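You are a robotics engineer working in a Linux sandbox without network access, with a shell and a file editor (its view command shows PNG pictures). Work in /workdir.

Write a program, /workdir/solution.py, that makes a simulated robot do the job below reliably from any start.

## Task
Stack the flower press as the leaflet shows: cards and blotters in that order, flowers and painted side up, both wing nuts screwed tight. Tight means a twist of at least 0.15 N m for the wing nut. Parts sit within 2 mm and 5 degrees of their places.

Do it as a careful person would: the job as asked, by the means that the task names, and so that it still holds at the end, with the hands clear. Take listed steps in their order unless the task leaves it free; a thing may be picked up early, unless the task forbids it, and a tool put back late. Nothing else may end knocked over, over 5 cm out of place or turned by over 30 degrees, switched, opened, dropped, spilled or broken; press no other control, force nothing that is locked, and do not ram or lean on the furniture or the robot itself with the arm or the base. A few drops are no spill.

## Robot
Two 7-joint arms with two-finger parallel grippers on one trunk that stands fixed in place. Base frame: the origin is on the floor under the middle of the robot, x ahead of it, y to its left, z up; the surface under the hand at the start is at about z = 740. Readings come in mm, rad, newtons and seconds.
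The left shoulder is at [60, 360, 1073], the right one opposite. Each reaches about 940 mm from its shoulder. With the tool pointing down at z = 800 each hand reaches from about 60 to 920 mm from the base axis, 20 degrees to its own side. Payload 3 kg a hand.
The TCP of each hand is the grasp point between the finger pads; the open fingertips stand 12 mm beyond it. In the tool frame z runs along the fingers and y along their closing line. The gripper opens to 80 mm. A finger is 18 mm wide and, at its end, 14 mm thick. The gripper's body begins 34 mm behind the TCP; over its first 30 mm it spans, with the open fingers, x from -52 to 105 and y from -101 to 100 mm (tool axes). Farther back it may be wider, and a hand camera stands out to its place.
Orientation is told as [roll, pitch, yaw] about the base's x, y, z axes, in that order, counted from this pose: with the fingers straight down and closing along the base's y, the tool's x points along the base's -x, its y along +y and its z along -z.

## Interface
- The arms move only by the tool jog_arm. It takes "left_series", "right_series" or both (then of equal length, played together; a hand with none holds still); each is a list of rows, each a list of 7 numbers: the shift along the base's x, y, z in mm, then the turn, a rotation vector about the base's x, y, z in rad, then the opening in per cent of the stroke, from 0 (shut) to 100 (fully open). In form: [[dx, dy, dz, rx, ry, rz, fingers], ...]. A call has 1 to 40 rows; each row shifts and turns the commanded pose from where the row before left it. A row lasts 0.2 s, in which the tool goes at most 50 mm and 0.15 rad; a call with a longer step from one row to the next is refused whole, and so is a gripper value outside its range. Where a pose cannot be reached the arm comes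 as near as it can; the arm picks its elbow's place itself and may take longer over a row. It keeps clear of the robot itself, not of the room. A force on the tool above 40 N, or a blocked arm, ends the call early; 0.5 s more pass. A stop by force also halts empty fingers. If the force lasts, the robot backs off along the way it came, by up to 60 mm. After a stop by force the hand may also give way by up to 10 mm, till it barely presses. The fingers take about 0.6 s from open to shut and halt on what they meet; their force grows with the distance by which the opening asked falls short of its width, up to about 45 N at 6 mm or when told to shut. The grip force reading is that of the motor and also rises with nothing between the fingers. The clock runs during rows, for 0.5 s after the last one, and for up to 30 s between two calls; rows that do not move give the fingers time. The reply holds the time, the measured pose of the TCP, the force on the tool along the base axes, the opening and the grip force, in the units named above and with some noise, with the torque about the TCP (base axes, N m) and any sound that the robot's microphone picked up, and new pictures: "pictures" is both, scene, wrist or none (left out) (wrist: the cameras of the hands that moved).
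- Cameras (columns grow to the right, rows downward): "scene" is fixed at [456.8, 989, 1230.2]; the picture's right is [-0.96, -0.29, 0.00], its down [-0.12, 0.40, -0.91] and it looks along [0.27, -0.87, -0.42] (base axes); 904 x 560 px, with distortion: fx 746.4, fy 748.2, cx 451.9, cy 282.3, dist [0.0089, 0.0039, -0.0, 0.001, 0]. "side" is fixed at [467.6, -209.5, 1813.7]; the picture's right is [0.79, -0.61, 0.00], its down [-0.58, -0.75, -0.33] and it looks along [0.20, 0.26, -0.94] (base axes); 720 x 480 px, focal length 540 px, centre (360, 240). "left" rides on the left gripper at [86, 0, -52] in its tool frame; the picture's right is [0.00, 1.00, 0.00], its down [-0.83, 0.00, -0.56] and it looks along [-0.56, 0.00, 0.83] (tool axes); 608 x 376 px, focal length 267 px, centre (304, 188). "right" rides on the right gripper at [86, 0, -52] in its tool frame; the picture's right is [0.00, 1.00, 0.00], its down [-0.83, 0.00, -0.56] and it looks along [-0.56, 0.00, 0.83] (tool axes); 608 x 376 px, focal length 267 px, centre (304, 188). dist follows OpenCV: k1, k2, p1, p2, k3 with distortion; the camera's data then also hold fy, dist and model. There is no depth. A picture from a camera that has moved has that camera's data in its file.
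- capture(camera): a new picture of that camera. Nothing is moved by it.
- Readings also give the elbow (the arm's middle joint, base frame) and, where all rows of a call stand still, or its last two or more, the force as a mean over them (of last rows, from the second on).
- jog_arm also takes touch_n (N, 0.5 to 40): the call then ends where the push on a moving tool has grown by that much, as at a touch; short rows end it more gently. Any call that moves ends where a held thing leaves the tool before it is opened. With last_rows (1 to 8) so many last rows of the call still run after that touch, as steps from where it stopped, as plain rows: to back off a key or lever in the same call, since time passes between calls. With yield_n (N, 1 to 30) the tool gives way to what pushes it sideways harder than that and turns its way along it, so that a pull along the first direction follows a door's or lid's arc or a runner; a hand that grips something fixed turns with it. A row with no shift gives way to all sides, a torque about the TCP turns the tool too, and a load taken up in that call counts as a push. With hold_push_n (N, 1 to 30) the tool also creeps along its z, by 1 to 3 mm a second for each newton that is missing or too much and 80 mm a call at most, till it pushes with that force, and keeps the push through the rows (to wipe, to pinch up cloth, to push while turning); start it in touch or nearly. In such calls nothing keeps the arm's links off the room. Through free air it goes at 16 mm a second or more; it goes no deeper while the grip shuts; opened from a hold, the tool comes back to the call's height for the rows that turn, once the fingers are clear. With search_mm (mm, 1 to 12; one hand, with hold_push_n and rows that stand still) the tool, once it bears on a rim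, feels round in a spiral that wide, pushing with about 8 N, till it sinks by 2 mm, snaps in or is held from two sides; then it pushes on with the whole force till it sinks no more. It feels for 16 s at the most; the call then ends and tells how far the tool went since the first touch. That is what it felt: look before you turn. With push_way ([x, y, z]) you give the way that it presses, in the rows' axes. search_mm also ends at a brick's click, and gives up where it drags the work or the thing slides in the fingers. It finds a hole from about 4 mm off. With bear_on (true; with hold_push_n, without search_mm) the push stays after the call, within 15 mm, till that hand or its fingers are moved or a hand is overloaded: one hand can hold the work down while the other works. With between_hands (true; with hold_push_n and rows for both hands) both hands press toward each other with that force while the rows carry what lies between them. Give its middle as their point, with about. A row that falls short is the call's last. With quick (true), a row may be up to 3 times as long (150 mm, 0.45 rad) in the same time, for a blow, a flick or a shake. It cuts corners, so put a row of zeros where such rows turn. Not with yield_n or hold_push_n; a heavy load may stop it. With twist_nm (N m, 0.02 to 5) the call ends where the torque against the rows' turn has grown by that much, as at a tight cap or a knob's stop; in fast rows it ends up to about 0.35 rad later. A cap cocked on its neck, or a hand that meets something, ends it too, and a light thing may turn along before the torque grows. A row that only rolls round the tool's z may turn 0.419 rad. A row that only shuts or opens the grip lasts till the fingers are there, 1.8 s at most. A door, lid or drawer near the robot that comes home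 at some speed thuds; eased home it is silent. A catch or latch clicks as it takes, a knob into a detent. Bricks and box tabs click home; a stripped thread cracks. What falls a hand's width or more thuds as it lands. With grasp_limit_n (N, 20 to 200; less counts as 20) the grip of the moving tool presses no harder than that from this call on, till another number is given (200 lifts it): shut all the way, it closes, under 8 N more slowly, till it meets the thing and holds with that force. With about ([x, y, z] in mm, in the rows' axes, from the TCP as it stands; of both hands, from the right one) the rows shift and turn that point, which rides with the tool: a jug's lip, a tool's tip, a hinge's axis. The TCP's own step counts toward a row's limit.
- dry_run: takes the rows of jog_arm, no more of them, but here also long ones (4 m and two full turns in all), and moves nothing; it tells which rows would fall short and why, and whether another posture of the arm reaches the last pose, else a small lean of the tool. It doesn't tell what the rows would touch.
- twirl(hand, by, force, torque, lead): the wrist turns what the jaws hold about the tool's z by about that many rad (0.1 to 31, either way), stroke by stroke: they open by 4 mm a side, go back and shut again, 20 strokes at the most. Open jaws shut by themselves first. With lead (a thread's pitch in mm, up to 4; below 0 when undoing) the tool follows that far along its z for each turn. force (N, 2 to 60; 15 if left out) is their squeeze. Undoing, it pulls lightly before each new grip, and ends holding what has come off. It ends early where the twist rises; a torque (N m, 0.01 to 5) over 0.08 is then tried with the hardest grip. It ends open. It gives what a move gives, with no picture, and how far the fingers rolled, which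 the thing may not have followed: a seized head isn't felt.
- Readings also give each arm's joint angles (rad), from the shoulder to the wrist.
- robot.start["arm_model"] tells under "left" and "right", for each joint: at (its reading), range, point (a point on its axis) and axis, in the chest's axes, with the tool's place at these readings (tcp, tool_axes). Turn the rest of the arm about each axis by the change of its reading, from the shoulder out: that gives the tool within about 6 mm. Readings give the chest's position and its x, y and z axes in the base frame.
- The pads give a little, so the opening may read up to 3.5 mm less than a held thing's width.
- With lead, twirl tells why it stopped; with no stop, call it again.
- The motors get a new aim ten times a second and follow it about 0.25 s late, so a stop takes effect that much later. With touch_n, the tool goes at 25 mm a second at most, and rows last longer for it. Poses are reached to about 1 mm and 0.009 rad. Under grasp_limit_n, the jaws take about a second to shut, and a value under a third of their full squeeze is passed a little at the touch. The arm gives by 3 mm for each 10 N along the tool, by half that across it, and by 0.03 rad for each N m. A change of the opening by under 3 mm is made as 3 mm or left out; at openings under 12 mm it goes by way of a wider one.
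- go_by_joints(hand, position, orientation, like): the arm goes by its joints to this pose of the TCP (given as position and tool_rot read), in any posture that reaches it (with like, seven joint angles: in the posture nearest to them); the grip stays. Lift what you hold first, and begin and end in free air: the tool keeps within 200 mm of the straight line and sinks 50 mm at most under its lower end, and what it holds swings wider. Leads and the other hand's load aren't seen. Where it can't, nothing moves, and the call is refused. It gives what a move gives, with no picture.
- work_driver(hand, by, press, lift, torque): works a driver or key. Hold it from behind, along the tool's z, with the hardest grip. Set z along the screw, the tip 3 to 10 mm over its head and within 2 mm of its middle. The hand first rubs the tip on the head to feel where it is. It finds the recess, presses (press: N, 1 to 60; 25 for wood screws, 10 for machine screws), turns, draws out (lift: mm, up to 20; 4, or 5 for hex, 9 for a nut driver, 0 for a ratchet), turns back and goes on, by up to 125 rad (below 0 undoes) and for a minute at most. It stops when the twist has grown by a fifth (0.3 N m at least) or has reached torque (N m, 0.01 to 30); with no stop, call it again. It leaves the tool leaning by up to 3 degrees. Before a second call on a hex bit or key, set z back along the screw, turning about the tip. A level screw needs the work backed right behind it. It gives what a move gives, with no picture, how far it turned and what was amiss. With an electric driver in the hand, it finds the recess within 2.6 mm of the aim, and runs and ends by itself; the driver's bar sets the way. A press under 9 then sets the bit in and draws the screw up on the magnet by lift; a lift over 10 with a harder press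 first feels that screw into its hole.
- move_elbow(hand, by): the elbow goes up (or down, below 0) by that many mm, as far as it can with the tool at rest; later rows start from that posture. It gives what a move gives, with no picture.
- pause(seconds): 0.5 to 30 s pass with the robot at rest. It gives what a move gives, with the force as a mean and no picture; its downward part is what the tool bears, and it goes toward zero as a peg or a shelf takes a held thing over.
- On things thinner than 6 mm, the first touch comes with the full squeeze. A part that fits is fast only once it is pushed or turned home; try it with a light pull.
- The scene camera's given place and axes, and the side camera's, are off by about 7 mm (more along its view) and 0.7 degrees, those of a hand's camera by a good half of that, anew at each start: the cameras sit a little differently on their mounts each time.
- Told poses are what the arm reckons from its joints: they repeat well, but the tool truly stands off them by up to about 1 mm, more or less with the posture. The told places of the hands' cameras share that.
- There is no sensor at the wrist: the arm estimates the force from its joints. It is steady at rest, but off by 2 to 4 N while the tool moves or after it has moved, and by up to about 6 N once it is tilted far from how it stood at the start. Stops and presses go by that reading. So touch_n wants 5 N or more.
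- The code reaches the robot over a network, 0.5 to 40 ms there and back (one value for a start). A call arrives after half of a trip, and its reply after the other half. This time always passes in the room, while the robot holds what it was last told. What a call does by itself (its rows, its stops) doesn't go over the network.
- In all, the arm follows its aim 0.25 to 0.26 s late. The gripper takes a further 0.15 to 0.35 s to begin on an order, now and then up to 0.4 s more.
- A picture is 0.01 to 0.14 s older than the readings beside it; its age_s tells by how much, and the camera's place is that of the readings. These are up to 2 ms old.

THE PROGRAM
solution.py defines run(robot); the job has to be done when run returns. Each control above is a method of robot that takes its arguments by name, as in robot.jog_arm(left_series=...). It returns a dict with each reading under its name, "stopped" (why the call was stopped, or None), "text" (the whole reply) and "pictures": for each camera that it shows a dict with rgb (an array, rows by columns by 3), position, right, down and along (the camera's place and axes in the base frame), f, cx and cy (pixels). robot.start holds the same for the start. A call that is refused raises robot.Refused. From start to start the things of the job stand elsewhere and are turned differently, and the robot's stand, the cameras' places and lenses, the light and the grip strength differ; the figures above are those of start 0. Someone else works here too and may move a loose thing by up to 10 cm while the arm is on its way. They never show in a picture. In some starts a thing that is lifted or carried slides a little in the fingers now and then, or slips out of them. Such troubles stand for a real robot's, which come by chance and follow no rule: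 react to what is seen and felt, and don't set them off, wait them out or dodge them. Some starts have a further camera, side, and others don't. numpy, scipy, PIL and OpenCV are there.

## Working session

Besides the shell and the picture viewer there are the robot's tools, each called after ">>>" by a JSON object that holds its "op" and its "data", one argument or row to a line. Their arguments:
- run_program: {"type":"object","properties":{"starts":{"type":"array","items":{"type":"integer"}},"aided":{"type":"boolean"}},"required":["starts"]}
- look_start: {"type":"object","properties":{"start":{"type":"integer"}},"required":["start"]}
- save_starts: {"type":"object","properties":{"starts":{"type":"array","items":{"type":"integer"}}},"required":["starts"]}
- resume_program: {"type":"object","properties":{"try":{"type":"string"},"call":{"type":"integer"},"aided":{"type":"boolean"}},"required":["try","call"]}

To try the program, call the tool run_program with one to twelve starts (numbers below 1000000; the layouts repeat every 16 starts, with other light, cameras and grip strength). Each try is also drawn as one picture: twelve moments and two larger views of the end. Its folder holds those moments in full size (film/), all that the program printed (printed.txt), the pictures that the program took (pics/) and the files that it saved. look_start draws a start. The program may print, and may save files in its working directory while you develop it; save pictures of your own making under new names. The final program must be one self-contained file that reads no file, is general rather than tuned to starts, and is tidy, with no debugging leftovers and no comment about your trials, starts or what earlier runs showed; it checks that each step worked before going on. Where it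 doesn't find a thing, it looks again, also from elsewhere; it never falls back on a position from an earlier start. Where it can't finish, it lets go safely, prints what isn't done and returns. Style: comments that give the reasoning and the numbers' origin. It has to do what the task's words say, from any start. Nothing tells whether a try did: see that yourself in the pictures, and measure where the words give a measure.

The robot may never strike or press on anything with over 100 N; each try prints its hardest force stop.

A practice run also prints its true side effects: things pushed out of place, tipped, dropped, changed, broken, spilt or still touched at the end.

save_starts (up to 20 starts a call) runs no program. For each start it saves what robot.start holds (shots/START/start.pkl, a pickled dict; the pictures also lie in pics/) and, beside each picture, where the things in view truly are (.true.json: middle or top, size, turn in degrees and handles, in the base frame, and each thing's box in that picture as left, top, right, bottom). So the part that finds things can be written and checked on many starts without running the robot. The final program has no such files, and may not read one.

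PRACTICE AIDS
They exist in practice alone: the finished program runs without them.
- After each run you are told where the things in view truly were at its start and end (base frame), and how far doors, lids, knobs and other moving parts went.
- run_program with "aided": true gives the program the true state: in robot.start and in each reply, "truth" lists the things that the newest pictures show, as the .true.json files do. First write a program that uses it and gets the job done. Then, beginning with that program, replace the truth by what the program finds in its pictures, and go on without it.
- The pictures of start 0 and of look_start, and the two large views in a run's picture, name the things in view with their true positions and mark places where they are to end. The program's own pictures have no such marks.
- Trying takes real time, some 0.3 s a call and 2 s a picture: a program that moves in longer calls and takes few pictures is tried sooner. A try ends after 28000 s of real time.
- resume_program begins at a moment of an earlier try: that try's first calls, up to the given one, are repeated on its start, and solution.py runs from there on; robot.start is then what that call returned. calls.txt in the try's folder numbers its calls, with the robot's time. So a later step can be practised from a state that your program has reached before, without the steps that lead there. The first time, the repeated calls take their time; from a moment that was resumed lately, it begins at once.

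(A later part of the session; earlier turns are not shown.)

```bash
cd /workdir && cat src/d_job.py
```

```text
# -------------------------------------------------------------------- the job

NUT_GRIP = 17.0     # the TCP's height over a nut's foot: the pads span the boss and the wings
FALLEN_GRIP = 14.5  # the same for a fallen nut, whose wing tips lie 2 to 6 mm over the table
NUT_OPENING = 48.0  # clears the wings, which span 34 mm
CARRY_Z = 822.0     # a sheet in hand then passes 18 mm over the bolts
TRIES = 7


def on_rails(board, pose):
    return tilt_of(pose) < 0.03 and abs(pose[2, 3] - board.thick - RAILS) < 2


class Job:
    def __init__(self, robot):
        replies = [robot.start]
        self.left, self.right = self.arms = [Arm(robot, replies, side) for side in ("left", "right")]
        self.busy = None      # the arm that is out over the table
        self.table = None     # the outline of the table's top
        self.leaflet = None
        self.press = None     # the base's pose, taken at the height of the bolts' tips
        self.sheets = []      # [board, pose] of the parts still to be stacked
        self.nuts = []        # where the loose nuts were seen last, the one being worked on first
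        self.stack = [BASE]
        self.held = None      # the pose, in the hand's axes, of the board in hand
        self.home = None      # where the sheet being laid may be put back
        self.lost = False     # whether the part being fitted has been in the hand already
        self.misses = 0       # how often in a row the fingers have missed it
        self.turned = 0.0     # how far the nut being screwed on has been turned
        self.tight = []       # the bolts, as +1 or -1 along the press, that are done

    def run(self):
        self.survey()
        self.retry("bring the base within reach", self.settle_base)
        for board in ORDER:
            self.lay(board)
        for end in (1, -1):
            self.turned, self.lost = 0.0, False
            self.retry("screw a wing nut on", self.fit_wing_nut, end)
            self.tight.append(end)

    def retry(self, what, step, *arguments):
        for _ in range(TRIES):
            try:
                return step(*arguments)
            except Mishap as why:
                print(f"Trying again to {what}: {why}.")
                self.let_go()
        raise Trouble(f"could not {what}")

    # ---- moving about

    def use(self, arm):
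        """Only one hand is over the table at a time; the other waits at its side."""
        if self.busy not in (arm, None):
            self.park(self.busy)
        self.busy = arm

    def park(self, arm):
        self.travel(arm, pose_at(430, 480 * arm.sign, 980, -arm.sign * np.pi / 2))

    def travel(self, arm, target, speed=220.0, within=3.0):
        """Go to a pose over the table without passing over the parts' tops or the leaflet."""
        low = min(target[2, 3], TRAVEL_Z)
        arm.rise(low)
        # A hand turning with a sheet in it sweeps 150 mm; sideways moves keep that much room.
        if self.leaflet is not None and arm.off(target) > 40:
            for pose in (arm.pose, target):
                over = into(self.leaflet, pose[:3, 3])[0] + 150 - (pose[2, 3] - TABLE) * LEAFLET_LEAN
                if over > 15:
                    arm.go(shifted(pose, *-over * self.leaflet[:2, 0]), speed, within=10)
        arm.go(target, speed, within)

    def let_go(self):
        """After a mishap: set down what may still be held, open and get clear."""
        arm = self.busy
        if arm.opening == 0 and arm.width > 5 and arm.pose[2, 3] > TABLE + 30:
            arm.feel(at_height(arm.pose, TABLE + 18), speed=20)
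        arm.open(arm.width + 14)
        arm.rise()

    @property
    def stack_top(self):
        # The blotters settle to 2.8 mm.
        return TABLE + sum(2.8 if board.thick == 3 else board.thick for board in self.stack)

    def bolt(self, end):
        return self.press @ pose_at(end * BOLT_X)

    def in_leaflet(self, points, margin):
        """Which points are behind the leaflet's face, or within margin of it."""
        if self.leaflet is None:
            return np.zeros(np.shape(points)[:-1], bool)
        local = into(self.leaflet, points)
        return ((local[..., 0] + margin > local[..., 2] * LEAFLET_LEAN)
                & (abs(local[..., 1]) < LEAFLET_HALF + margin))

    def hand_fits(self, pose, boxes=HAND_BOXES):
        """Whether the hand's boxes stay off the table, the leaflet, the press and the other nuts."""
        points = hand_points(pose)
        press = np.r_[box((-BOLT_X, BOLT_X), (0,), (0, -10, -20, -30, -40)),
                      box(np.linspace(-100, 100, 11), (-30, 30), (self.stack_top - BOLT_TOP,))]
        nuts = [level(nut, TABLE) for nut in self.nuts[1:]]
        nuts += [at_height(self.bolt(end), self.stack_top) for end in self.tight]
        things = [apply(self.press, press)] + [apply(nut, circle(17, NUT_HEIGHT, 8)) for nut in nuts]
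        return (points[:, 2].min() > TABLE + 10 and not self.in_leaflet(points, 8).any()
                and hand_gap(pose, boxes, np.concatenate(things)) > 3)

    def on_table(self, pose, margin=0.0):
        return (cv2.pointPolygonTest(self.table, tuple(map(float, pose[:2, 3])), True) > margin
                and not self.in_leaflet(at_height(pose, TABLE)[:3, 3], 0))

    def nearest_arm(self, pose):
        return min(self.arms, key=lambda arm: arm.stretch(level(pose)))

    # ---- the first look round

    def survey(self):
        for arm in self.arms:
            arm.opening = 80.0
            arm.go(pose_at(500, 50 + 270 * arm.sign, 1050))
        views = [arm.look() for arm in self.arms]
        self.take_stock(views)
        self.park(self.right)
        for arm in self.arms:
            # The sheets in the middle of this arm's range come first, the pale pansy last.
            sheets = sorted(self.sheets, key=lambda sheet: abs(arm.stretch(sheet[1]) - 600)
                            + 300 * (sheet[0] is PANSY))
            if not any(self.calibrate_camera(arm, *sheet) for sheet in sheets[:4]):
                raise Trouble(f"could not calibrate the {arm.side} camera")
        # The fingers hide the back of the table from the first two places, so the hand
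        # now leans forward.  With the cameras true, the first pictures tell more, too.
        for x, y, lean in ((700, 120, 0.3), (700, 330, 0.3), (660, -100, 0.3), (450, 100, 0), (450, 480, 0)):
            views.append(self.look_down(self.nearest_arm(pose_at(x, y + 20)), x, y, lean=lean))
            self.take_stock(views)
            if self.leaflet is None:
                self.leaflet = spot_leaflet(views[-1], [pose for board, pose in self.sheets if board is TOP])
            if len(self.sheets) == len(ORDER) and self.leaflet is not None:
                break
        if self.press is None:
            raise Trouble("could not find the base")
        for _, spot in sorted((spot for view in views for spot in spot_nuts(view)), key=lambda spot: -spot[0]):
            if len(self.nuts) < 2 and self.may_be_nut(spot) and all(apart(spot, nut) > 25 for nut in self.nuts):
                self.nuts.append(spot)

    def look_down(self, arm, x, y, z=1030.0, lean=0.0):
        self.use(arm)
        arm.opening = 80.0
        self.travel(arm, arm.pulled_in(pose_at(x, y, z, pitch=-lean)))
        return arm.look()

    def take_stock(self, views):
        plan = whole_table()
        bare = self.bare_table(views, plan)
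        _, labels, stats, _ = cv2.connectedComponentsWithStats(bare)
        top = labels == 1 + stats[1:, cv2.CC_STAT_AREA].argmax()
        self.table = cv2.convexHull(plan.xy[top].astype(np.float32))

        def best(board, count):
            spots = [(score, view, pose) for view in views
                     for score, pose in spot_boards(view, board, RAILS + board.thick, plan)
                     if score > 0.47 and self.on_table(pose, 10)]
            kept = []
            for _, view, pose in sorted(spots, key=lambda spot: -spot[0]):
                if all((abs(into(other, pose[:3, 3])[:2]) > (150, 45)).any() for _, other in kept):
                    kept.append((view, pose))
            return kept[:count]

        self.sheets = [[board, pose] for board in (PANSY, FERN, DAISY, TOP) for _, pose in best(board, 1)]
        wood = best(CARD, 5)
        if wood:
            wood.sort(key=lambda spot: redness(*spot))
            self.press = level(wood[0][1], BOLT_TOP)
            self.sheets += [[CARD, pose] for _, pose in wood[1:]]

    def bare_table(self, views, plan, ignore=None):
        """1 where a view shows the bare table top and no view shows anything else.

        What lies within the hull of the points ignore counts as bare.
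        """
        seen = []
        for view in views:
            image = view.likeness("table")
            if ignore is not None:
                fill(image, view.project(ignore), 1)
            seen.append(plan.of(view, image, TABLE, unseen=0.5))
        bare = np.uint8((np.max(seen, 0) > 0.6) & (np.min(seen, 0) > 0.3))
        return cv2.morphologyEx(bare, cv2.MORPH_CLOSE, np.ones((3, 3)))  # drops specks

    def calibrate_camera(self, arm, board, guess):
        """Look at one sheet from five poses; says whether the views agree.

        Turning the hand shows where the camera sits, changing the height shows
        how it is tilted, and shifting sideways shows how it is turned.
        """
        self.use(arm)
        guess, told, views, poses = arm.handy(guess), arm.mount, [], []
        across = arm.sign * np.pi / 2  # turned by this, the camera is between the sheet and the robot
        for x, z, yaw in ((-40, 880, 0), (-15, 815, 0), (-50, 850, across), (50, 850, across),
                          (20, 835, 2 * across)):
            hands = (level(guess, z) @ pose_at(x, yaw=share * yaw) for share in (1, 0.85, 0.7))
            hand = next(filter(arm.reaches, hands), None)
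            if hand is None:
                continue
            self.travel(arm, hand)
            views.append(arm.look())
            spots = spot_boards(views[-1], board, RAILS + board.thick, around(guess),
                                yaw_of(guess) + np.radians(np.arange(-12, 13, 2)))
            spots = [pose for _, pose in spots if apart(pose, guess) < 35]
            if not spots:
                return False
            poses.append(fit_outline(views[-1], board_outline(board), spots[0],
                                     np.array([4, 4, 6, 0.03, 0.015, 0.015]), (16, 10, 6, 3, 2))[0])
            if len(poses) == 1:
                guess = poses[0]
        if len(views) > 3 and calibrate(arm, views, board, poses):
            return True
        arm.mount = told
        return False

    # ---- finding a board again

    def stand_off(self, arm):
        """The TCP's place along a board that brings the camera 15 mm short of the hole.

        So it sees the hole, and a bolt through it, even with the board in hand.
        """
        return pose_at(-BOLT_X - 15 - arm.mount[0, 3])

    def inspect(self, arm, board, guess, measure=measure_board):
        """Measure a board from straight above.  Gives its pose, or None."""
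        self.use(arm)
        arm.opening = board.width + 14
        for _ in range(3):
            guess = arm.handy(guess)
            self.travel(arm, arm.pulled_in(level(guess, TRAVEL_Z) @ self.stand_off(arm)))
            pose = measure(arm.look(), board, guess)
            if pose is None or (apart(pose, guess) < 6 and abs(wrap(yaw_of(pose) - yaw_of(guess))) < 0.06):
                break
            guess = pose
        return pose

    def sightings(self, arm, board, near, heights):
        """Rough poses of a board as seen from high up, first round the place near, then all over."""
        x, y = near[:2, 3]
        for eye_x, eye_y in ((x - 70, y), (500, 50 + 250 * arm.sign), (600, 50), (500, 50 - 250 * arm.sign)):
            eye = pose_at(eye_x, eye_y, 1000)
            view = self.look_down(arm if arm.stretch(eye) < REACH + 60 else self.nearest_arm(eye), *eye[:3, 3])
            spots = [(score - apart(pose, near) / 600, pose) for z in heights
                     for score, pose in spot_boards(view, board, z, Plan(eye_x + 120, eye_y, 300, 400, 3.0))
                     if self.on_table(pose, -20)]
            tried = []
            for _, guess in sorted(spots, key=lambda spot: -spot[0]):
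                if len(tried) < 3 and all(apart(guess, other) > 30 for other in tried):
                    tried.append(guess)
                    yield guess

    def search(self, arm, board, near):
        """Look for a loose sheet; it may lie on the table, on a rest or on the press."""
        for guess in self.sightings(arm, board, near, (745, 765, 790)):
            pose = self.inspect(self.arm_for(board, guess), board, guess)
            if pose is not None and self.is_loose(pose):
                return pose
        raise Mishap(f"the {board.name} is not to be seen")

    def measure_press(self, arm):
        """Find the press with this arm's own camera, from where it will lay a sheet.

        The arm's own errors are then the same in measuring and in laying.
        """
        top, was = self.stack[-1], at_height(self.press, self.stack_top)
        for guess in chain([was], self.sightings(arm, top, was, [self.stack_top])):
            # Nobody moves a thing by more than 100 mm.
            pose = self.inspect(arm, top, guess, measure_stack) if apart(guess, was) < 150 else None
            if pose is not None:
                self.press = facing(level(pose, BOLT_TOP), yaw_of(was))
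                return
        raise Mishap("the press is not to be seen")

    # ---- taking and putting down boards

    def take_board(self, arm, board, pose, grip):
        """Grip a board by its long edges, at the place grip along it."""
        # The tips go 5 mm below the underside, so the board may slide a little and still be held.
        grasp = arm.handy(pose) @ grip @ pose_at(z=TIPS - 5 - board.thick)
        if board is BASE:  # high enough for the camera to pass over the bolt
            grasp = level(grasp, TABLE + 18)
        lowest = finger_points(grasp, board.width + 14)[:, 2].min()
        grasp = shifted(grasp, z=max(0.0, TABLE + 0.2 - lowest))
        arm.go(shifted(grasp, z=24), 120, within=0.8)
        arm.feel(grasp, speed=20)
        arm.grip(20)  # the lightest grip, so that a card doesn't buckle
        if abs(arm.width - board.width + 0.6) > 3:
            raise Mishap(f"the fingers missed the {board.name}")
        self.held = np.linalg.inv(arm.pose) @ arm.handy(pose) @ pose_at(y=into(arm.handy(pose), arm.pose[:3, 3])[1])

    def put_board(self, arm, board, place):
        """Put the board in hand down at the pose place."""
        hand = arm.handy(place) @ np.linalg.inv(self.held)
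        self.travel(arm, at_height(hand, max(arm.pose[2, 3], hand[2, 3] + 10)), 120)
        arm.go(shifted(hand, z=8), 80)
        arm.feel(shifted(hand, z=0.5))
        arm.open(board.width + 14)
        arm.rise()

    def draw_in(self, arm, board, pose):
        """Slide a sheet that is out of reach nearer along its rails.

        It is gripped by its nearer end, which juts out over the rails, and
        the hand leans outward, which gains 3 mm of reach for each degree.
        """
        pose = arm.handy(level(pose))
        side = np.sign(np.sin(arm.bearing(pose) - yaw_of(pose)))  # the far edge, along its y
        inward, opening = -side * pose[:3, 1], board.width + 14
        end = min((pose @ pose_at(x, z=-board.thick / 2) for x in (-BOLT_X, BOLT_X)), key=arm.stretch)
        for lean in np.radians(np.arange(13)):
            hand = end @ pose_at(roll=side * lean) @ pose_at(z=TIPS - 5 - board.thick / 2)
            hand = hand @ pose_at(z=max(0.0, TABLE + 2 - finger_points(hand, opening)[:, 2].min()))
            if arm.reaches(hand):
                break
        if not (arm.reaches(hand, spare=-10) and self.hand_fits(hand)):
            raise Trouble(f"the {board.name} is out of reach")
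        pull = 20.0
        while arm.stretch(shifted(pose, *pull * inward)) > REACH - 15:
            pull += 5
        arm.opening = opening
        self.travel(arm, at_height(hand, TRAVEL_Z))
        arm.go(hand @ pose_at(z=24), 120, within=1.5)
        arm.feel(hand, speed=20)
        arm.grip(20)
        arm.feel(shifted(arm.pose, *pull * inward), speed=25, force=10)
        arm.open(opening)
        arm.rise()
        return shifted(pose, *pull * inward)

    # ---- the base

    def free_room(self, views, ignore):
        """A function that tells how far points are from anything but bare table."""
        plan = whole_table()
        bare = self.bare_table(views, plan, ignore)
        for board, pose in self.sheets:
            fill(bare, plan.index(apply(pose, box((-100, 100), (-28, 28), (0,)))), 0)
        bare[self.in_leaflet(np.dstack([plan.xy, np.full(bare.shape, TABLE)]), 0)] = 0
        room = cv2.distanceTransform(bare, cv2.DIST_L2, 5) * plan.cell

        def room_at(points):
            flat = plan.index(points).reshape(-1, points.shape[-2], 2)
            return sample(room, flat, outside=0.0).min(1).reshape(points.shape[:-2])
        return room_at

    def workable(self, press):
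        """Whether both hands can lay sheets here, and a hand can spin on each bolt."""
        press = level(press, TABLE + 25)
        bolts = [press @ pose_at(end * BOLT_X) for end in (1, -1)]
        return (all(arm.stretch(press) < REACH - 14 for arm in self.arms)
                and all(self.nearest_arm(bolt).stretch(bolt) < REACH - 20 for bolt in bolts)
                and not any(self.in_leaflet(at_height(bolt, BOLT_TOP + 35)[:3, 3], 130) for bolt in bolts))

    def settle_base(self):
        """Leave the base where it is if that will do; else shift it as little as will."""
        for _ in range(4):
            arm = self.nearest_arm(self.press)
            self.measure_press(arm)
            view = self.look_down(arm, self.press[0, 3] - 130, self.press[1, 3])
            base = apply(at_height(self.press, TABLE), box((-108, 108), (-38, 38), (0, BASE.thick)))
            site = self.choose_site(self.free_room([view], base))
            if site is None:
                return
            self.measure_press(arm)
            self.take_board(arm, BASE, at_height(self.press, self.stack_top), pose_at())
            arm.go(shifted(arm.pose, z=24), 60)  # clear of the nuts
            hand = facing(at_height(site, self.stack_top), yaw_of(arm.pose)) @ np.linalg.inv(self.held)
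            arm.go(shifted(hand, z=24), 80)
            self.press = site
            arm.go(shifted(hand, z=8), 60)
            arm.feel(hand)
            arm.open(BASE.width + 14)
            arm.rise()
        raise Trouble("found no good place for the base")

    def choose_site(self, room_at):
        """The nearest workable place with bare table round it; None if the base may stay."""
        rim = box(np.linspace(-100, 100, 11), (-30, 0, 30), (0,))
        fingers = box((-20, 0, 20), (-48, 48), (0,))
        if self.workable(self.press) and not any(
                (abs(into(self.press, nut[:3, 3])[:2]) < (40, 66)).all() for nut in self.nuts):
            return None
        steps = np.arange(-200, 201, 10.0)
        moves = sorted(box(steps, steps, np.radians(np.arange(-90, 91, 10))),
                       key=lambda move: np.hypot(*move[:2]) + 90 * abs(move[2]))
        for margin in (16, 8):
            for x, y, turn in moves:
                site = shifted(self.press, x, y) @ pose_at(yaw=turn)
                if (room_at(apply(site, rim)) > margin and room_at(apply(site, fingers)) > 4
                        and all(self.workable(shifted(site, *nudge)) for nudge in ((6, 6), (6, -6)))):
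                    return site
        raise Trouble("found no free place for the base")

    # ---- the sheets

    def lay(self, board):
        choices = [sheet for sheet in self.sheets if sheet[0] is board]
        if not choices:
            arm = self.left if board is CARD else self.right
            choices = [[board, self.retry(f"find the {board.name}", self.search, arm, board,
                                          pose_at(700, 50 + 300 * arm.sign))]]
            self.sheets += choices
        sheet = min(choices, key=lambda sheet: sheet[1][0, 3])
        self.home, self.lost = sheet[1], False
        self.retry(f"lay the {board.name}", self.try_to_lay, sheet)
        self.sheets = [other for other in self.sheets if other is not sheet]
        self.stack.append(board)

    def is_loose(self, pose):
        """Whether a board is something else than the top of the stack."""
        return apart(pose, self.press) > 3 or pose[2, 3] > self.stack_top + 1.8

    def is_seated(self, arm, board):
        """Whether the sheet is seen on top of the stack, with a bolt through its hole."""
        place = at_height(self.press, self.stack_top + board.thick)
        return self.inspect(arm, board, place, measure_stack) is not None

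    def locate_sheet(self, sheet):
        """Measure the sheet where it was, or wherever it has got to.  Gives the arm over it."""
        board, guess = sheet
        pose = self.inspect(self.arm_for(board, guess), board, guess)
        if pose is None or not self.is_loose(pose):
            pose = self.search(self.busy, board, guess)
        sheet[1] = pose
        return self.busy

    def arm_for(self, board, pose):
        arm = self.left if board is CARD else self.right
        return arm if arm.stretch(level(pose)) < REACH - 10 else self.nearest_arm(pose)

    def free_grip(self, arm, sheet):
        """The place along a sheet where the fingers have most room beside it, mostly the usual one.

        Each try that missed the sheet moves on to the next place.
        """
        board, pose = sheet
        others = [other[1] for other in self.sheets if other is not sheet] + [self.press]

        def hindrance(grip):
            hand = arm.handy(pose) @ grip
            tips = finger_points(hand, board.width + 14)
            depth = max(((97, 27) - abs(into(other, tips)[:, :2])).min(1).max() for other in others)
            return max(depth, 0) + 30 * (arm.stretch(hand) > REACH) + 30 * (not self.hand_fits(hand))

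        grips = [self.stand_off(arm)] + [pose_at(along) for along in (40, -45, 80, -80)]
        return sorted(grips, key=hindrance)[self.misses % len(grips)]

    def try_to_lay(self, sheet):
        board = sheet[0]
        if self.lost:
            # The sheet has been in the hand, and may now be on the press or hide it.
            if apart(sheet[1], self.press) < 40 and self.is_seated(self.busy, board):
                return
            arm = self.locate_sheet(sheet)
            grip = self.free_grip(arm, sheet)
            astray = apart(sheet[1], self.home) > 30 and (apart(sheet[1], self.press) < 190 or not on_rails(*sheet))
            if astray or apart(grip, self.stand_off(arm)) > 0:
                self.carry(arm, sheet, grip, self.put_board, self.home)
                sheet[1] = self.home
        arm = self.arm_for(board, sheet[1])
        self.measure_press(arm)
        if self.locate_sheet(sheet) is not arm:
            raise Mishap(f"the {board.name} has moved")
        if not arm.reaches(arm.handy(level(sheet[1])) @ self.stand_off(arm)):
            self.home = sheet[1] = self.draw_in(arm, *sheet)
            self.locate_sheet(sheet)
        self.carry(arm, sheet, self.stand_off(arm), self.thread)
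        sheet[1] = at_height(self.press, self.stack_top + board.thick)
        if not self.is_seated(arm, board):
            raise Mishap(f"the {board.name} doesn't lie flat on the stack")

    def carry(self, arm, sheet, grip, step, *arguments):
        """Take the sheet up and do step with it.

        If that fails with the sheet still in hand, it goes back to its rest;
        if it has fallen, it is to be looked for under the hand.
        """
        board, self.lost = sheet[0], True
        self.misses += 1
        self.take_board(arm, *sheet, grip)
        self.misses = 0
        try:
            arm.rise(CARRY_Z, 60)
            try:
                step(arm, board, *arguments)
            except Mishap:
                if arm.opening == 0 and arm.width > board.width - 5:
                    arm.rise(CARRY_Z, 40)
                    self.put_board(arm, board, self.home)
                raise
        except Mishap:
            sheet[1] = level(arm.pose @ self.held, RAILS + board.thick)
            raise

    def thread(self, arm, board):
        """Bring the held sheet's holes over the bolts, lower it down them and let it go."""
        press = arm.handy(self.press)

        def hand_for(underside, nudge=np.eye(4)):
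            return at_height(press, underside + board.thick) @ nudge @ np.linalg.inv(self.held)

        self.travel(arm, at_height(hand_for(BOLT_TOP), CARRY_Z), 150)
        # If it catches, the far hole, which can't be seen, is the likelier one to be off.
        for far, along in ((0, 0), (1.2, 0), (-1.2, 0), (0, 1), (0, -1)):
            held = measure_held(arm.look(), board, self.held)
            if held is None:
                raise Mishap("it can't be measured in the hand")
            self.held = held
            if tilt_of(self.held) > 0.07:  # to level it, the camera would have to dip onto a bolt
                raise Mishap("it hangs askew in the fingers")
            nudge = pose_at(along, far / 2, yaw=far / (2 * BOLT_X))
            arm.go(hand_for(BOLT_TOP + 4, nudge), 60, within=0.3)
            touched = arm.feel(shifted(arm.pose, z=-12), speed=8)
            view = arm.look()
            now, quality = fit_outline(view, board_outline(board), view.hand @ self.held,
                                       IN_HAND * (0.1, 1, 1, 1, 1, 1), (22, 14, 8, 4, 2.5, 2))
            # A hole that missed its bolt tips the sheet or pushes it up in the fingers.
            holes = apply(now, [(-BOLT_X, 0, -board.thick), (BOLT_X, 0, -board.thick)])
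            if holes[:, 2].max() < BOLT_TOP - (2.5 if touched else 4):
                break
            arm.go(shifted(arm.pose, z=BOLT_TOP + 8 - holes[:, 2].min()), 40)
        else:
            raise Mishap("its holes don't go over the bolts")
        # The fingers are as far apart as the sheets below are wide, so they stop above them.
        lowest = min(holes[:, 2].min(), arm.pose[2, 3] - TIPS)
        arm.feel(shifted(arm.pose, z=self.stack_top + 1.5 - lowest), speed=22, force=8)
        arm.open(board.width + 10)
        arm.rise()
```

```bash
cd /workdir && cat src/b_vision.py
```

```text
# ------------------------------------------------------------------- pictures

def sample(image, uv, outside=None):
    """The image's values at the places uv, an array of rows x columns x 2."""
    border = cv2.BORDER_REPLICATE if outside is None else cv2.BORDER_CONSTANT
    return cv2.remap(image, uv.astype(np.float32), None, cv2.INTER_LINEAR,
                     borderMode=border, borderValue=outside or 0)


def fill(mask, uv, value):
    """Paint the convex hull of the points uv, to a sixteenth of a pixel."""
    hull = cv2.convexHull(np.round(np.clip(uv, -2000, 4000) * 16).astype(np.int32))
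    cv2.fillConvexPoly(mask, hull, value, shift=4)


class View:
    """A hand camera's picture, with the hand's pose when it was taken."""

    def __init__(self, arm, picture):
        self.arm, self.hand, self.opening = arm, arm.pose, arm.width
        self.focal = picture["f"]
        self.centre = np.array([picture["cx"], picture["cy"]]) - 0.5  # in pixel indices
        self.rgb = cv2.GaussianBlur(picture["rgb"].astype(np.float32), (0, 0), 0.7)

    @property
    def eye(self):
        return self.hand @ self.arm.mount

    def project(self, points, eye=None):
        seen = into(self.eye if eye is None else eye, points)
        return seen[..., :2] / np.maximum(seen[..., 2:], 1.0) * self.focal + self.centre

    def unproject(self, uv, z):
        """The point at height z that is seen at uv."""
        ray = self.eye[:3, :3] @ np.r_[(np.asarray(uv) - self.centre) / self.focal, 1.0]
        return self.eye[:3, 3] + ray * (z - self.eye[2, 3]) / min(ray[2], -1e-3)

    @cached_property
    def clear(self):
        """1 where the picture shows the room, 0 on the fingers and at its rim."""
        mask = np.zeros(self.rgb.shape[:2], np.uint8)
        mask[2:-2, 2:-2] = 1
        half = self.opening / 2
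        finger = np.r_[box((-12, 12), (half - 1, half + 18), (-14, 14)),
                       box((-14, 14), (half + 8, half + 32), (30,))]
        for side in (1, -1):
            fill(mask, self.project(apply(self.hand, finger * (1, side, 1))), 0)
        return mask.astype(np.float32)

    @cached_property
    def tone(self):
        """Each pixel's log(R/G), log(G/B) and log(G), less the table's."""
        red, green, blue = np.moveaxis(np.log(self.rgb + 4), 2, 0)
        tone = np.dstack([red - green, green - blue, green])
        pixels = tone[::4, ::4][self.clear[::4, ::4] > 0]
        pixels = pixels[pixels[:, 2] > np.percentile(pixels[:, 2], 25)]
        # The table is the commonest hue near a warm white: a mean shift finds it.
        white = np.array([0.04, 0.12])
        for spread in (0.10, 0.07, 0.05, 0.04, 0.04, 0.04):
            weight = np.exp(-0.5 * ((pixels[:, :2] - white) ** 2).sum(1) / spread ** 2) + 1e-12
            white = weight @ pixels[:, :2] / weight.sum()
        bright = np.percentile(pixels[weight > 0.3 * weight.max(), 2], 75)
        return tone - np.float32([*white, bright])

    def likeness(self, colour):
        """From 0 to 1, how well each pixel has that colour."""
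        low, high = np.float32(COLOURS[colour]).T
        inside = np.minimum(self.tone - low, high - self.tone) / np.float32([0.05, 0.06, 0.15])
        return np.clip(inside.min(2) + 0.5, 0, 1)

    def edges(self, points, tangents, reach):
        """Look up to reach pixels to either side of an outline for its edge.

        Gives where the edge is seen, the outline's normal there, and whether
        an edge was seen at all.  Of two edges the nearer one is favoured.
        """
        uv = self.project(points)
        along = self.project(points + 0.1 * tangents) - uv
        along /= np.linalg.norm(along, axis=1, keepdims=True) + 1e-9
        normal = along[:, ::-1] * (1, -1)
        steps = np.arange(-reach - 1, reach + 1.01, 0.5)
        lines = uv[:, None] + normal[:, None] * steps[:, None]
        profile = sum(sample(self.rgb, lines + k * along[:, None]) for k in (-1, 0, 1)) / 3
        slope = np.linalg.norm(profile[:, 2:] - profile[:, :-2], axis=2)
        steps = steps[1:-1]
        best = (slope * np.exp(-0.5 * (steps / reach) ** 2)).argmax(1).clip(1, len(steps) - 2)
        before, peak, after = (slope[np.arange(len(uv)), best + k] for k in (-1, 0, 1))
        vertex = (before - after) / np.minimum(before - 2 * peak + after, -1e-3)
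        found = uv + normal * (steps[best] + 0.25 * vertex.clip(-2, 2))[:, None]
        return found, normal, peak > 4  # the grain alone gives slopes of 1 to 3

    def shows(self, points):
        return sample(self.clear, self.project(points)[None], outside=0.0)[0] > 0.99


class Plan:
    """A rectangle of a level plane, seen from above as rows (x) and columns (y)."""

    def __init__(self, x, y, half_x, half_y, cell):
        self.cell, self.corner = cell, np.array([x - half_x, y - half_y])
        steps = [np.arange(0, 2 * half + cell, cell) for half in (half_x, half_y)]
        self.xy = np.stack(np.meshgrid(*steps, indexing="ij"), 2) + self.corner

    def of(self, view, image, z, unseen):
        """What the image shows at height z; the value unseen where it shows nothing."""
        uv = view.project(np.dstack([self.xy, np.full(self.xy.shape[:2], z)]))
        seen = sample(view.clear, uv, outside=0.0)
        return sample(image, uv) * seen + np.float32(unseen) * (1 - seen)

    def index(self, points):
        """Column and row of points of the base frame."""
        return ((points[..., :2] - self.corner) / self.cell)[..., ::-1]

    def match(self, image, pattern, size, yaws, least):
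        """Places (score, x, y, yaw), best first, where the image is like the pattern.

        pattern(u, v) gives where the colour should be and where it shouldn't;
        the score is the colour's share in the first less that in the second.
        """
        steps = np.arange(-(size // self.cell), size // self.cell + 1) * self.cell
        x, y = np.meshgrid(steps, steps, indexing="ij")
        best, turn = np.full(image.shape, -1.0, np.float32), np.zeros(image.shape)
        for yaw in yaws:
            on, off = pattern(x * np.cos(yaw) + y * np.sin(yaw), y * np.cos(yaw) - x * np.sin(yaw))
            score = cv2.filter2D(image, -1, np.float32(on / on.sum() - off / off.sum()))
            turn[score > best] = yaw
            best = np.maximum(best, score)
        peaks = (best >= cv2.dilate(best, np.ones((21, 21)))) & (best > least)
        return sorted(((best[i, j], *self.xy[i, j], turn[i, j]) for i, j in np.argwhere(peaks)),
                      reverse=True)


def whole_table():
    """All that the hands can reach, and the leaflet behind it."""
    return Plan(700, 160, 360, 600, 3.0)


def around(pose):
    return Plan(*pose[:2, 3], 160, 160, 2.0)


# ------------------------------------------------------- finding things by colour

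def spot_boards(view, board, z, plan, yaws=np.radians(np.arange(0, 180, 3))):
    """(score, pose), best first, of rectangles of the board's size and colour.

    Only a band on either side of the rim counts, so the flowers don't.
    """
    def rim(u, v):
        out = np.maximum(abs(u) - board.length / 2, abs(v) - board.width / 2)
        return (-9 < out) & (out < -1), (2 < out) & (out < 8)

    image = plan.of(view, view.likeness(board.colour), z, unseen=0.4)
    return [(score, pose_at(x, y, z, yaw))
            for score, x, y, yaw in plan.match(image, rim, 116, yaws, least=0.4)]


def spot_leaflet(view, top_boards):
    """The middle of the leaflet's lower edge, x pointing into it; None if it isn't seen."""
    def drawings(u, v):
        out = np.min([np.hypot((u - back) / 18, (v - left) / 34) for back, left in DRAWINGS], axis=0)
        return np.exp(-out ** 2), (abs(u - 35) < 55) & (abs(v) < 205) & (out > 1.8)

    green = view.likeness("green")
    for pose in top_boards:  # as green as its drawings
        fill(green, view.project(apply(pose, box((-120, 120), (-48, 48), (0,)))), 0)
    plan, z = Plan(930, 160, 270, 600, 3.0), TABLE + DRAWINGS_HEIGHT
    # From afar the drawings' red flowers blur into their green, but stay as dark.
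    dark = np.float32(np.interp(view.tone[..., 2], (-0.6, -0.25), (1, 0)))
    image = plan.of(view, dark, z, unseen=0.0) * cv2.dilate(plan.of(view, green, z, unseen=0.0), np.ones((17, 17)))
    for _, x, y, yaw in plan.match(image, drawings, 225, np.radians(np.arange(-26, 27)), least=0.5):
        return pose_at(x, y, TABLE, yaw)
    return None


def spot_nuts(view, z=TABLE):
    """(score, pose), best first, of brass spots as big as a nut at height z.

    Wood in the shade comes up to a yellowness of 1.1 or so; the nuts have 1.25
    to 2.2.  In a lamp's glare they are as pale as wood; such a spot must be
    wholly in view, lest it be the end of a rail.
    """
    found, inner = [], cv2.erode(view.clear, np.ones((5, 5))) > 0
    for colour in ("brass", "glare"):
        count, labels, stats, middles = cv2.connectedComponentsWithStats(
            np.uint8(view.likeness(colour) * view.clear > 0.5))
        for k in range(1, count):
            point = view.unproject(middles[k], z + 9)
            scale = into(view.eye, point)[2] / view.focal  # mm per pixel
            area, span = stats[k, cv2.CC_STAT_AREA] * scale ** 2, stats[k, 2:4].max() * scale
            if 90 < area < 800 and span < 60:  # a nut's outline holds 250 to 450 mm2
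                yellow = view.tone[labels == k, 1]
                if yellow.mean() > 1.15 or (colour == "glare" and yellow.max() > 0.7 and inner[labels == k].all()):
                    found.append((yellow.mean(), pose_at(*point[:2], z)))
    return sorted(found, key=lambda spot: -spot[0])


# ------------------------------------------------- measuring things by outline

# How far a guess may be off, in a part's x, y, z, yaw, pitch and roll.
LYING = np.array([4, 4, 1.0, 0.04, 0.004, 0.004])    # level, at a known height
ANYHOW = np.array([6, 6, 8.0, 0.06, 0.08, 0.04])     # after a fall
IN_HAND = np.array([4, 0.6, 3.0, 0.01, 0.06, 0.01])  # the jaws leave only x, z and pitch free


def board_outline(board):
    """The edges of a board's top face, as rows of (point, tangent) for an eye in its axes.

    A side face that shows beside an edge would bias it, so such edges are
    left out, unless the face looks narrower than slack.
    """
    half_x, half_y = board.length / 2, board.width / 2
    z = -0.7 if board.thick > 5 else 0.0  # the wooden boards' edges are eased

    def outline(eye, slack=0.0):
        rows, slant = [], eye[2] / board.thick
        for side in (1, -1):
            if eye[1] * side < half_y + 4 + slack * slant:
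                rows += [(x, side * half_y, z, 1, 0, 0) for x in np.linspace(-90, 90, 30)]
            if eye[0] * side < half_x + 4 + slack * slant:
                rows += [(side * half_x, y, z, 0, 1, 0) for y in np.linspace(-22, 22, 12)]
            for x, y, _ in () if board is BASE else circle(1.0, 0.0):
                hole = np.array([side * BOLT_X, 0.0])
                if (hole - eye[:2]) @ (x, y) < (0.15 + slack) * slant:
                    rows.append((hole[0] + HOLE_R * x, HOLE_R * y, 0, -y, x, 0))
        return np.array(rows, float)
    return outline


def bolt_outline(shaft):
    """A bolt's outline from its tip down by shaft mm, with the flat inside its chamfer."""
    def outline(eye):
        away = np.arctan2(-eye[1], -eye[0])
        rows = []
        if np.hypot(*eye[:2]) < eye[2]:  # seen from the side, the flat is too thin to tell
            rows += [(1.95 * x, 1.95 * y, 0, -y, x, 0) for x, y, _ in circle(1.0, 0.0)]
        radius = BOLT_R - 0.15  # the thread's valleys make it look that much thinner
        for angle in away + np.linspace(-1.4, 1.4, 13):
            x, y = np.cos(angle), np.sin(angle)
            rows.append((radius * x, radius * y, -1, -y, x, 0))
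        for angle in (away - np.pi / 2, away + np.pi / 2):
            rows += [(radius * np.cos(angle), radius * np.sin(angle), -z, 0, 0, 1)
                     for z in np.linspace(2, shaft, 8)]
        return np.array(rows, float)
    return outline


def trace(view, outline, pose, reach):
    """The outline's points in view, where their edges are seen, and how many are in view."""
    # A rough search takes all the edges that it can get, lest it mistake one rim of a hole for the other.
    rows = outline(into(pose, view.eye[:3, 3]), slack=max(reach - 4, 0) / 3)
    rows = rows[view.shows(apply(pose, rows[:, :3]))]
    if len(rows) < 8:
        return np.empty((0, 3)), np.empty((0, 2)), np.empty((0, 2)), 1
    found, normal, seen = view.edges(apply(pose, rows[:, :3]), rows[:, 3:] @ pose[:3, :3].T, reach)
    return rows[seen, :3], found[seen], normal[seen], len(rows)


def misfit(view, traced, pose, eye=None):
    """How many pixels each traced edge lies off the outline at this pose."""
    points, found, normal, _ = traced
    return ((view.project(apply(pose, points), eye) - found) * normal).sum(1)


def quality_of(view, outline, pose):
    """The share of the outline that has an edge within a pixel or so.

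    It is over 0.8 for a true pose and mostly under 0.5 for a false one.
    """
    traced = trace(view, outline, pose, 1.5)
    return (abs(misfit(view, traced, pose)) < 1.1).sum() / traced[3]


def fit_outline(view, outline, guess, spread, reaches=(10, 6, 4, 2.5, 2)):
    """The pose near guess that puts the outline on the picture's edges, and its quality.

    spread tells how far the guess may be off in its x, y, z, yaw, pitch and roll.
    """
    step = np.zeros(6)
    for reach in reaches:
        traced = trace(view, outline, guess @ pose_at(*step * spread), reach)
        step = least_squares(
            lambda s: np.r_[misfit(view, traced, guess @ pose_at(*s * spread)), 0.5 * s],
            step, loss="soft_l1", f_scale=max(0.4, reach / 6), max_nfev=20).x
    pose = guess @ pose_at(*step * spread)
    return pose, quality_of(view, outline, pose)


def scan(view, parts, guess, reach_x, reach_y, reach_yaw=0.0):
    """Try all level poses within reach of guess; gives the one with the sharpest outline.

    parts are (outline, its place on the thing).  Unlike a fit, this isn't
    led astray by a stronger edge close beside the true one.
    """
    rows = np.concatenate([outline(into(guess, view.eye[:3, 3]) - place) + np.r_[place, 0, 0, 0]
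                           for outline, place in parts])
    moves = box(*(np.linspace(-reach, reach, 2 * round(reach / step) + 1)
                  for reach, step in ((reach_x, 0.15), (reach_y, 0.15), (reach_yaw, 0.002))))
    # The turns are small enough to be taken as shifts.
    points = rows[:, :3] + moves[:, None] * (1, 1, 0) + moves[:, None, 2:] * np.cross((0, 0, 1), rows[:, :3])
    uv = view.project(apply(guess, points))
    along = view.project(apply(guess, points + 0.1 * rows[:, 3:])) - uv
    normal = along[..., ::-1] * (1, -1) / (np.linalg.norm(along, axis=2, keepdims=True) + 1e-9)
    slope = np.linalg.norm(sample(view.rgb, uv + normal) - sample(view.rgb, uv - normal), axis=2)
    x, y, yaw = moves[(np.sqrt(slope) * view.shows(apply(guess, rows[:, :3]))).sum(1).argmax()]
    return guess @ pose_at(x, y, yaw=yaw)


def scan_bolt(view, guess, shaft, reach_x, reach_y):
    return scan(view, [(bolt_outline(shaft), np.zeros(3))], guess, reach_x, reach_y)[:3, 3]


def redness(view, pose):
    """How red a wooden rectangle is for its yellowness: 0.08 for the base, 0.15 for a card."""
    points = apply(pose, box(np.linspace(-65, 65, 14), np.linspace(-18, 18, 7), (0,)))
    red, yellow, _ = np.median(sample(view.tone, view.project(points)[None])[0], axis=0)
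    return red - yellow / 4


def has_colour(view, board, pose):
    """Whether the board's border, which is free of flowers, has its colour at this pose."""
    border = apply(pose, box(np.linspace(-90, 90, 19), (4 - board.width / 2, board.width / 2 - 4), (0,)))
    border = border[view.shows(border)]
    if board.colour == "wood" and (redness(view, pose) > 0.115) != (board is CARD):
        return False
    return len(border) > 10 and sample(view.likeness(board.colour), view.project(border)[None]).mean() > 0.3


def starts_near(view, board, guess):
    """Rough poses from which to measure a board that is within 45 mm of guess."""
    spots = spot_boards(view, board, guess[2, 3], around(guess),
                        yaw_of(guess) + np.radians(np.arange(-16, 17, 2)))
    return [pose for _, pose in spots if apart(pose, guess) < 45][:2] + [guess]


def measure_board(view, board, guess):
    """The pose of a board that lies within 45 mm of guess, or None."""
    def fits(z, spread, reaches):
        found = [fit_outline(view, board_outline(board), start, spread, reaches)
                 for start in starts_near(view, board, at_height(guess, z))]
        return [fit for fit in found if has_colour(view, board, fit[0])]

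    found = fits(guess[2, 3], LYING, (8, 5, 3, 2, 2))
    if all(quality < 0.85 for _, quality in found):  # perhaps it lies higher, lower or aslant
        for z in TABLE + np.array([5, 20, 35, 50, 62]):
            found += [(pose, quality - 0.05) for pose, quality in fits(z, ANYHOW, (24, 16, 10, 6, 4, 2.5, 2))]
    pose, quality = max(found, key=lambda fit: fit[1], default=(None, 0.0))
    return pose if quality > 0.72 else None


def measure_held(view, board, held):
    """A board's pose in the hand, from its long edges and the hole under the camera; or None."""
    outline, best, least = board_outline(board), None, 0.72
    for x, z in ((0, 0), (0, -4), (5, -2), (-5, -2), (10, -4), (-10, -4), (0, 4)):  # it may have slid
        # The stack's edges run close beside the board's, so at first it is kept between the jaws.
        pose, _ = fit_outline(view, outline, view.hand @ held @ pose_at(x, z=z), IN_HAND * (1, 0, 1, 0, 1, 0),
                              (22, 14, 8, 4))
        pose, quality = fit_outline(view, outline, pose, IN_HAND, (3, 2, 2))
        if quality > least:
            best, least = np.linalg.inv(view.hand) @ pose, quality
        if quality > 0.92:
            break
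    return best


def measure_stack(view, board, guess):
    """The pose midway between the bolts, or None if the press isn't within 45 mm of guess.

    guess is the pose of the board that should lie on top; the camera is over
    the bolt at its -x end.
    """
    top, rise = board_outline(board), BOLT_TOP - guess[2, 3]
    shaft = min(rise - 2, 25)
    parts = [(top, np.zeros(3))]
    if rise > 40:  # the base's rim shows round the first card, and more plainly
        parts.append((board_outline(BASE), np.array([0, 0, TABLE + BASE.thick - guess[2, 3]])))
    bolt = (bolt_outline(shaft), np.array([-BOLT_X, 0, rise]))
    poses = [scan(view, parts + [bolt], scan(view, parts, start, 0, 4, 0.03), 8, 0)
             for start in starts_near(view, board, guess)]
    pose = max(poses, key=lambda pose: quality_of(view, top, pose))
    pose = scan(view, parts, pose, 0, 0.6, 0.006)
    holes = [at_height(pose, BOLT_TOP) @ pose_at(end * BOLT_X) for end in (-1, 1)]
    near, far = scan_bolt(view, holes[0], shaft, 1.2, 1.2), holes[1][:3, 3]
    # A card on its rest looks just like one on the press, but for the bolt's grey tip.
    tip = sample(view.likeness(board.colour), view.project(near + circle(1.5, 0.0))[None]).mean()
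    if quality_of(view, top, pose) < 0.6 or tip > 0.5 or not has_colour(view, board, pose):
        return None
    if board is not BASE:  # seen from the side, the far bolt tells about as much as its hole
        far = (far + scan_bolt(view, holes[1], shaft, 0.0, 1.2)) / 2
    return pose_at(*near[:2], guess[2, 3], np.arctan2(*(far - near)[1::-1])) @ pose_at(BOLT_X)


# A nut as convex pieces: flange, boss and wings.  On its side it rests on the
# flange and the wing tips, 109 degrees over; its pose then has the wings toward -x.
STANDING = [np.r_[circle(8.8, 0.0), circle(8.8, 2.5)], np.r_[circle(5.9, 2.0), circle(5.9, 11.0)]]
STANDING += [np.array([(side * r, y, z) for r, z in WING for y in (-1.5, 1.5)]) for side in (1, -1)]
FALLEN = [apply(pose_at(8, 0, 9.1, pitch=np.radians(-109)) @ pose_at(yaw=np.pi / 2), piece)
          for piece in STANDING]
ALL_ROUND = np.radians(np.arange(0, 360, 15))


def fit_nut(view, shape, guess, yaws=(0.0,)):
    """The pose near guess, turned by about one of yaws, whose silhouette covers the brass best.

    Also gives the overlap of the two over their union, about 0.8 for a true fit.
    """
    middle = apply(guess, (0, 0, 9))
    half = int(34 * view.focal / max(into(view.eye, middle)[2], 60))
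    corner = np.round(view.project(middle)) - half
    window = np.dstack(np.meshgrid(*[np.arange(2 * half)] * 2)) + corner
    seen = sample(view.clear, window, outside=0.0)
    # Brass is redder than all but wood, and mostly yellower than that.  Where it
    # shines it is paler, but unlike a shadow it is at least as bright as the table.
    red, yellow, bright = np.moveaxis(sample(view.tone, window), 2, 0)
    bright = bright - max(np.percentile(bright, 75), -0.1)
    brass = np.max([np.interp(red, (0.08, 0.22, 0.8, 1.1), (0, 1, 1, 0)),
                    np.interp(red, (0.07, 0.12, 0.2, 0.3), (0, 1, 1, 0)) * np.interp(bright, (-0.3, -0.15), (0, 1)),
                    np.interp(bright, (0.08, 0.18), (0, 1))], axis=0)
    brass *= np.interp(yellow, (0.9, 1.4), (0.8, 1)) * seen

    def overlap(pose):
        mask = np.zeros((6 * half, 6 * half), np.uint8)  # drawn three times as fine
        for piece in shape:
            fill(mask, (view.project(apply(pose, piece)) - corner) * 3 + 1, 255)
        drawn = cv2.resize(mask, seen.shape, interpolation=cv2.INTER_AREA) / 255 * seen
        near = cv2.dilate(drawn, np.ones((half // 8 * 2 + 1,) * 2))  # within 4 mm
        return np.minimum(drawn, brass).sum() / (np.maximum(drawn, brass * near).sum() + 1e-6)

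    # A drawn silhouette changes in jumps, so trial steps serve better than slopes.
    def polish(pose):
        best = overlap(pose)
        for size in (2.5, 1.2, 0.6, 0.3, 0.15):
            for _ in range(6):
                before = best
                for x, y, yaw in np.r_[np.eye(3), -np.eye(3)] * size:
                    trial = pose @ pose_at(x, y, yaw=yaw / 12)
                    score = overlap(trial)
                    if score > best:
                        pose, best = trial, score
                if best == before:
                    break
        return pose, best

    starts = sorted((guess @ pose_at(yaw=yaw) for yaw in yaws), key=overlap)
    return max(map(polish, starts[-len(starts) // 4:]), key=lambda fit: fit[1])


def measure_nut(view, guess):
    """The pose and the shape of a loose nut near guess, and the overlap.

    Seen with its wings across, a standing nut looks nearly like a fallen one,
    which must therefore fit better by a margin.
    """
    standing, overlap = fit_nut(view, STANDING, guess, ALL_ROUND[:12])
    fallen, other = fit_nut(view, FALLEN, guess, ALL_ROUND)
    return (fallen, FALLEN, other) if other > overlap + 0.02 else (standing, STANDING, overlap)


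def calibrate(arm, views, board, poses):
    """Correct the camera's mount so that all views show the board in one place.

    poses are the board's as fitted in each view alone.  The board is known to
    lie level on the rails, which fixes the camera's height.  Says whether the
    edges and the holes then fit in every view.
    """
    outline, told = board_outline(board), arm.mount
    guess = level(poses[0], RAILS + board.thick)
    # The mount may be 4 mm and 0.01 rad off, more along its view; the board anywhere.
    spread = np.array([4, 4, 6, 0.01, 0.01, 0.01, 50, 50, 0.1, 0.5, 0.001, 0.001])
    step = np.zeros(12)

    def unpack(s):
        return told @ pose_at(*(s * spread)[:6]), guess @ pose_at(*(s * spread)[6:])

    def misfits(s):
        mount, pose = unpack(s)
        return np.concatenate([misfit(view, traced, pose, view.hand @ mount)
                               for view, traced in zip(views, traces)] + [0.3 * s])

    for reach in (3, 10, 6, 3, 2):
        traces = [trace(view, outline, pose, reach) for view, pose in zip(views, poses)]
        step = least_squares(misfits, step, loss="soft_l1", f_scale=max(0.4, reach / 8)).x
        arm.mount, pose = unpack(step)
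        poses = [pose] * len(views)

    def holes(eye, slack):
        return np.array([row for row in outline(eye, slack) if abs(row[1]) < 5 and abs(row[0]) < 90])

    return all(quality_of(view, outline, pose) > 0.8 and quality_of(view, holes, pose) > 0.6 for view in views)
```

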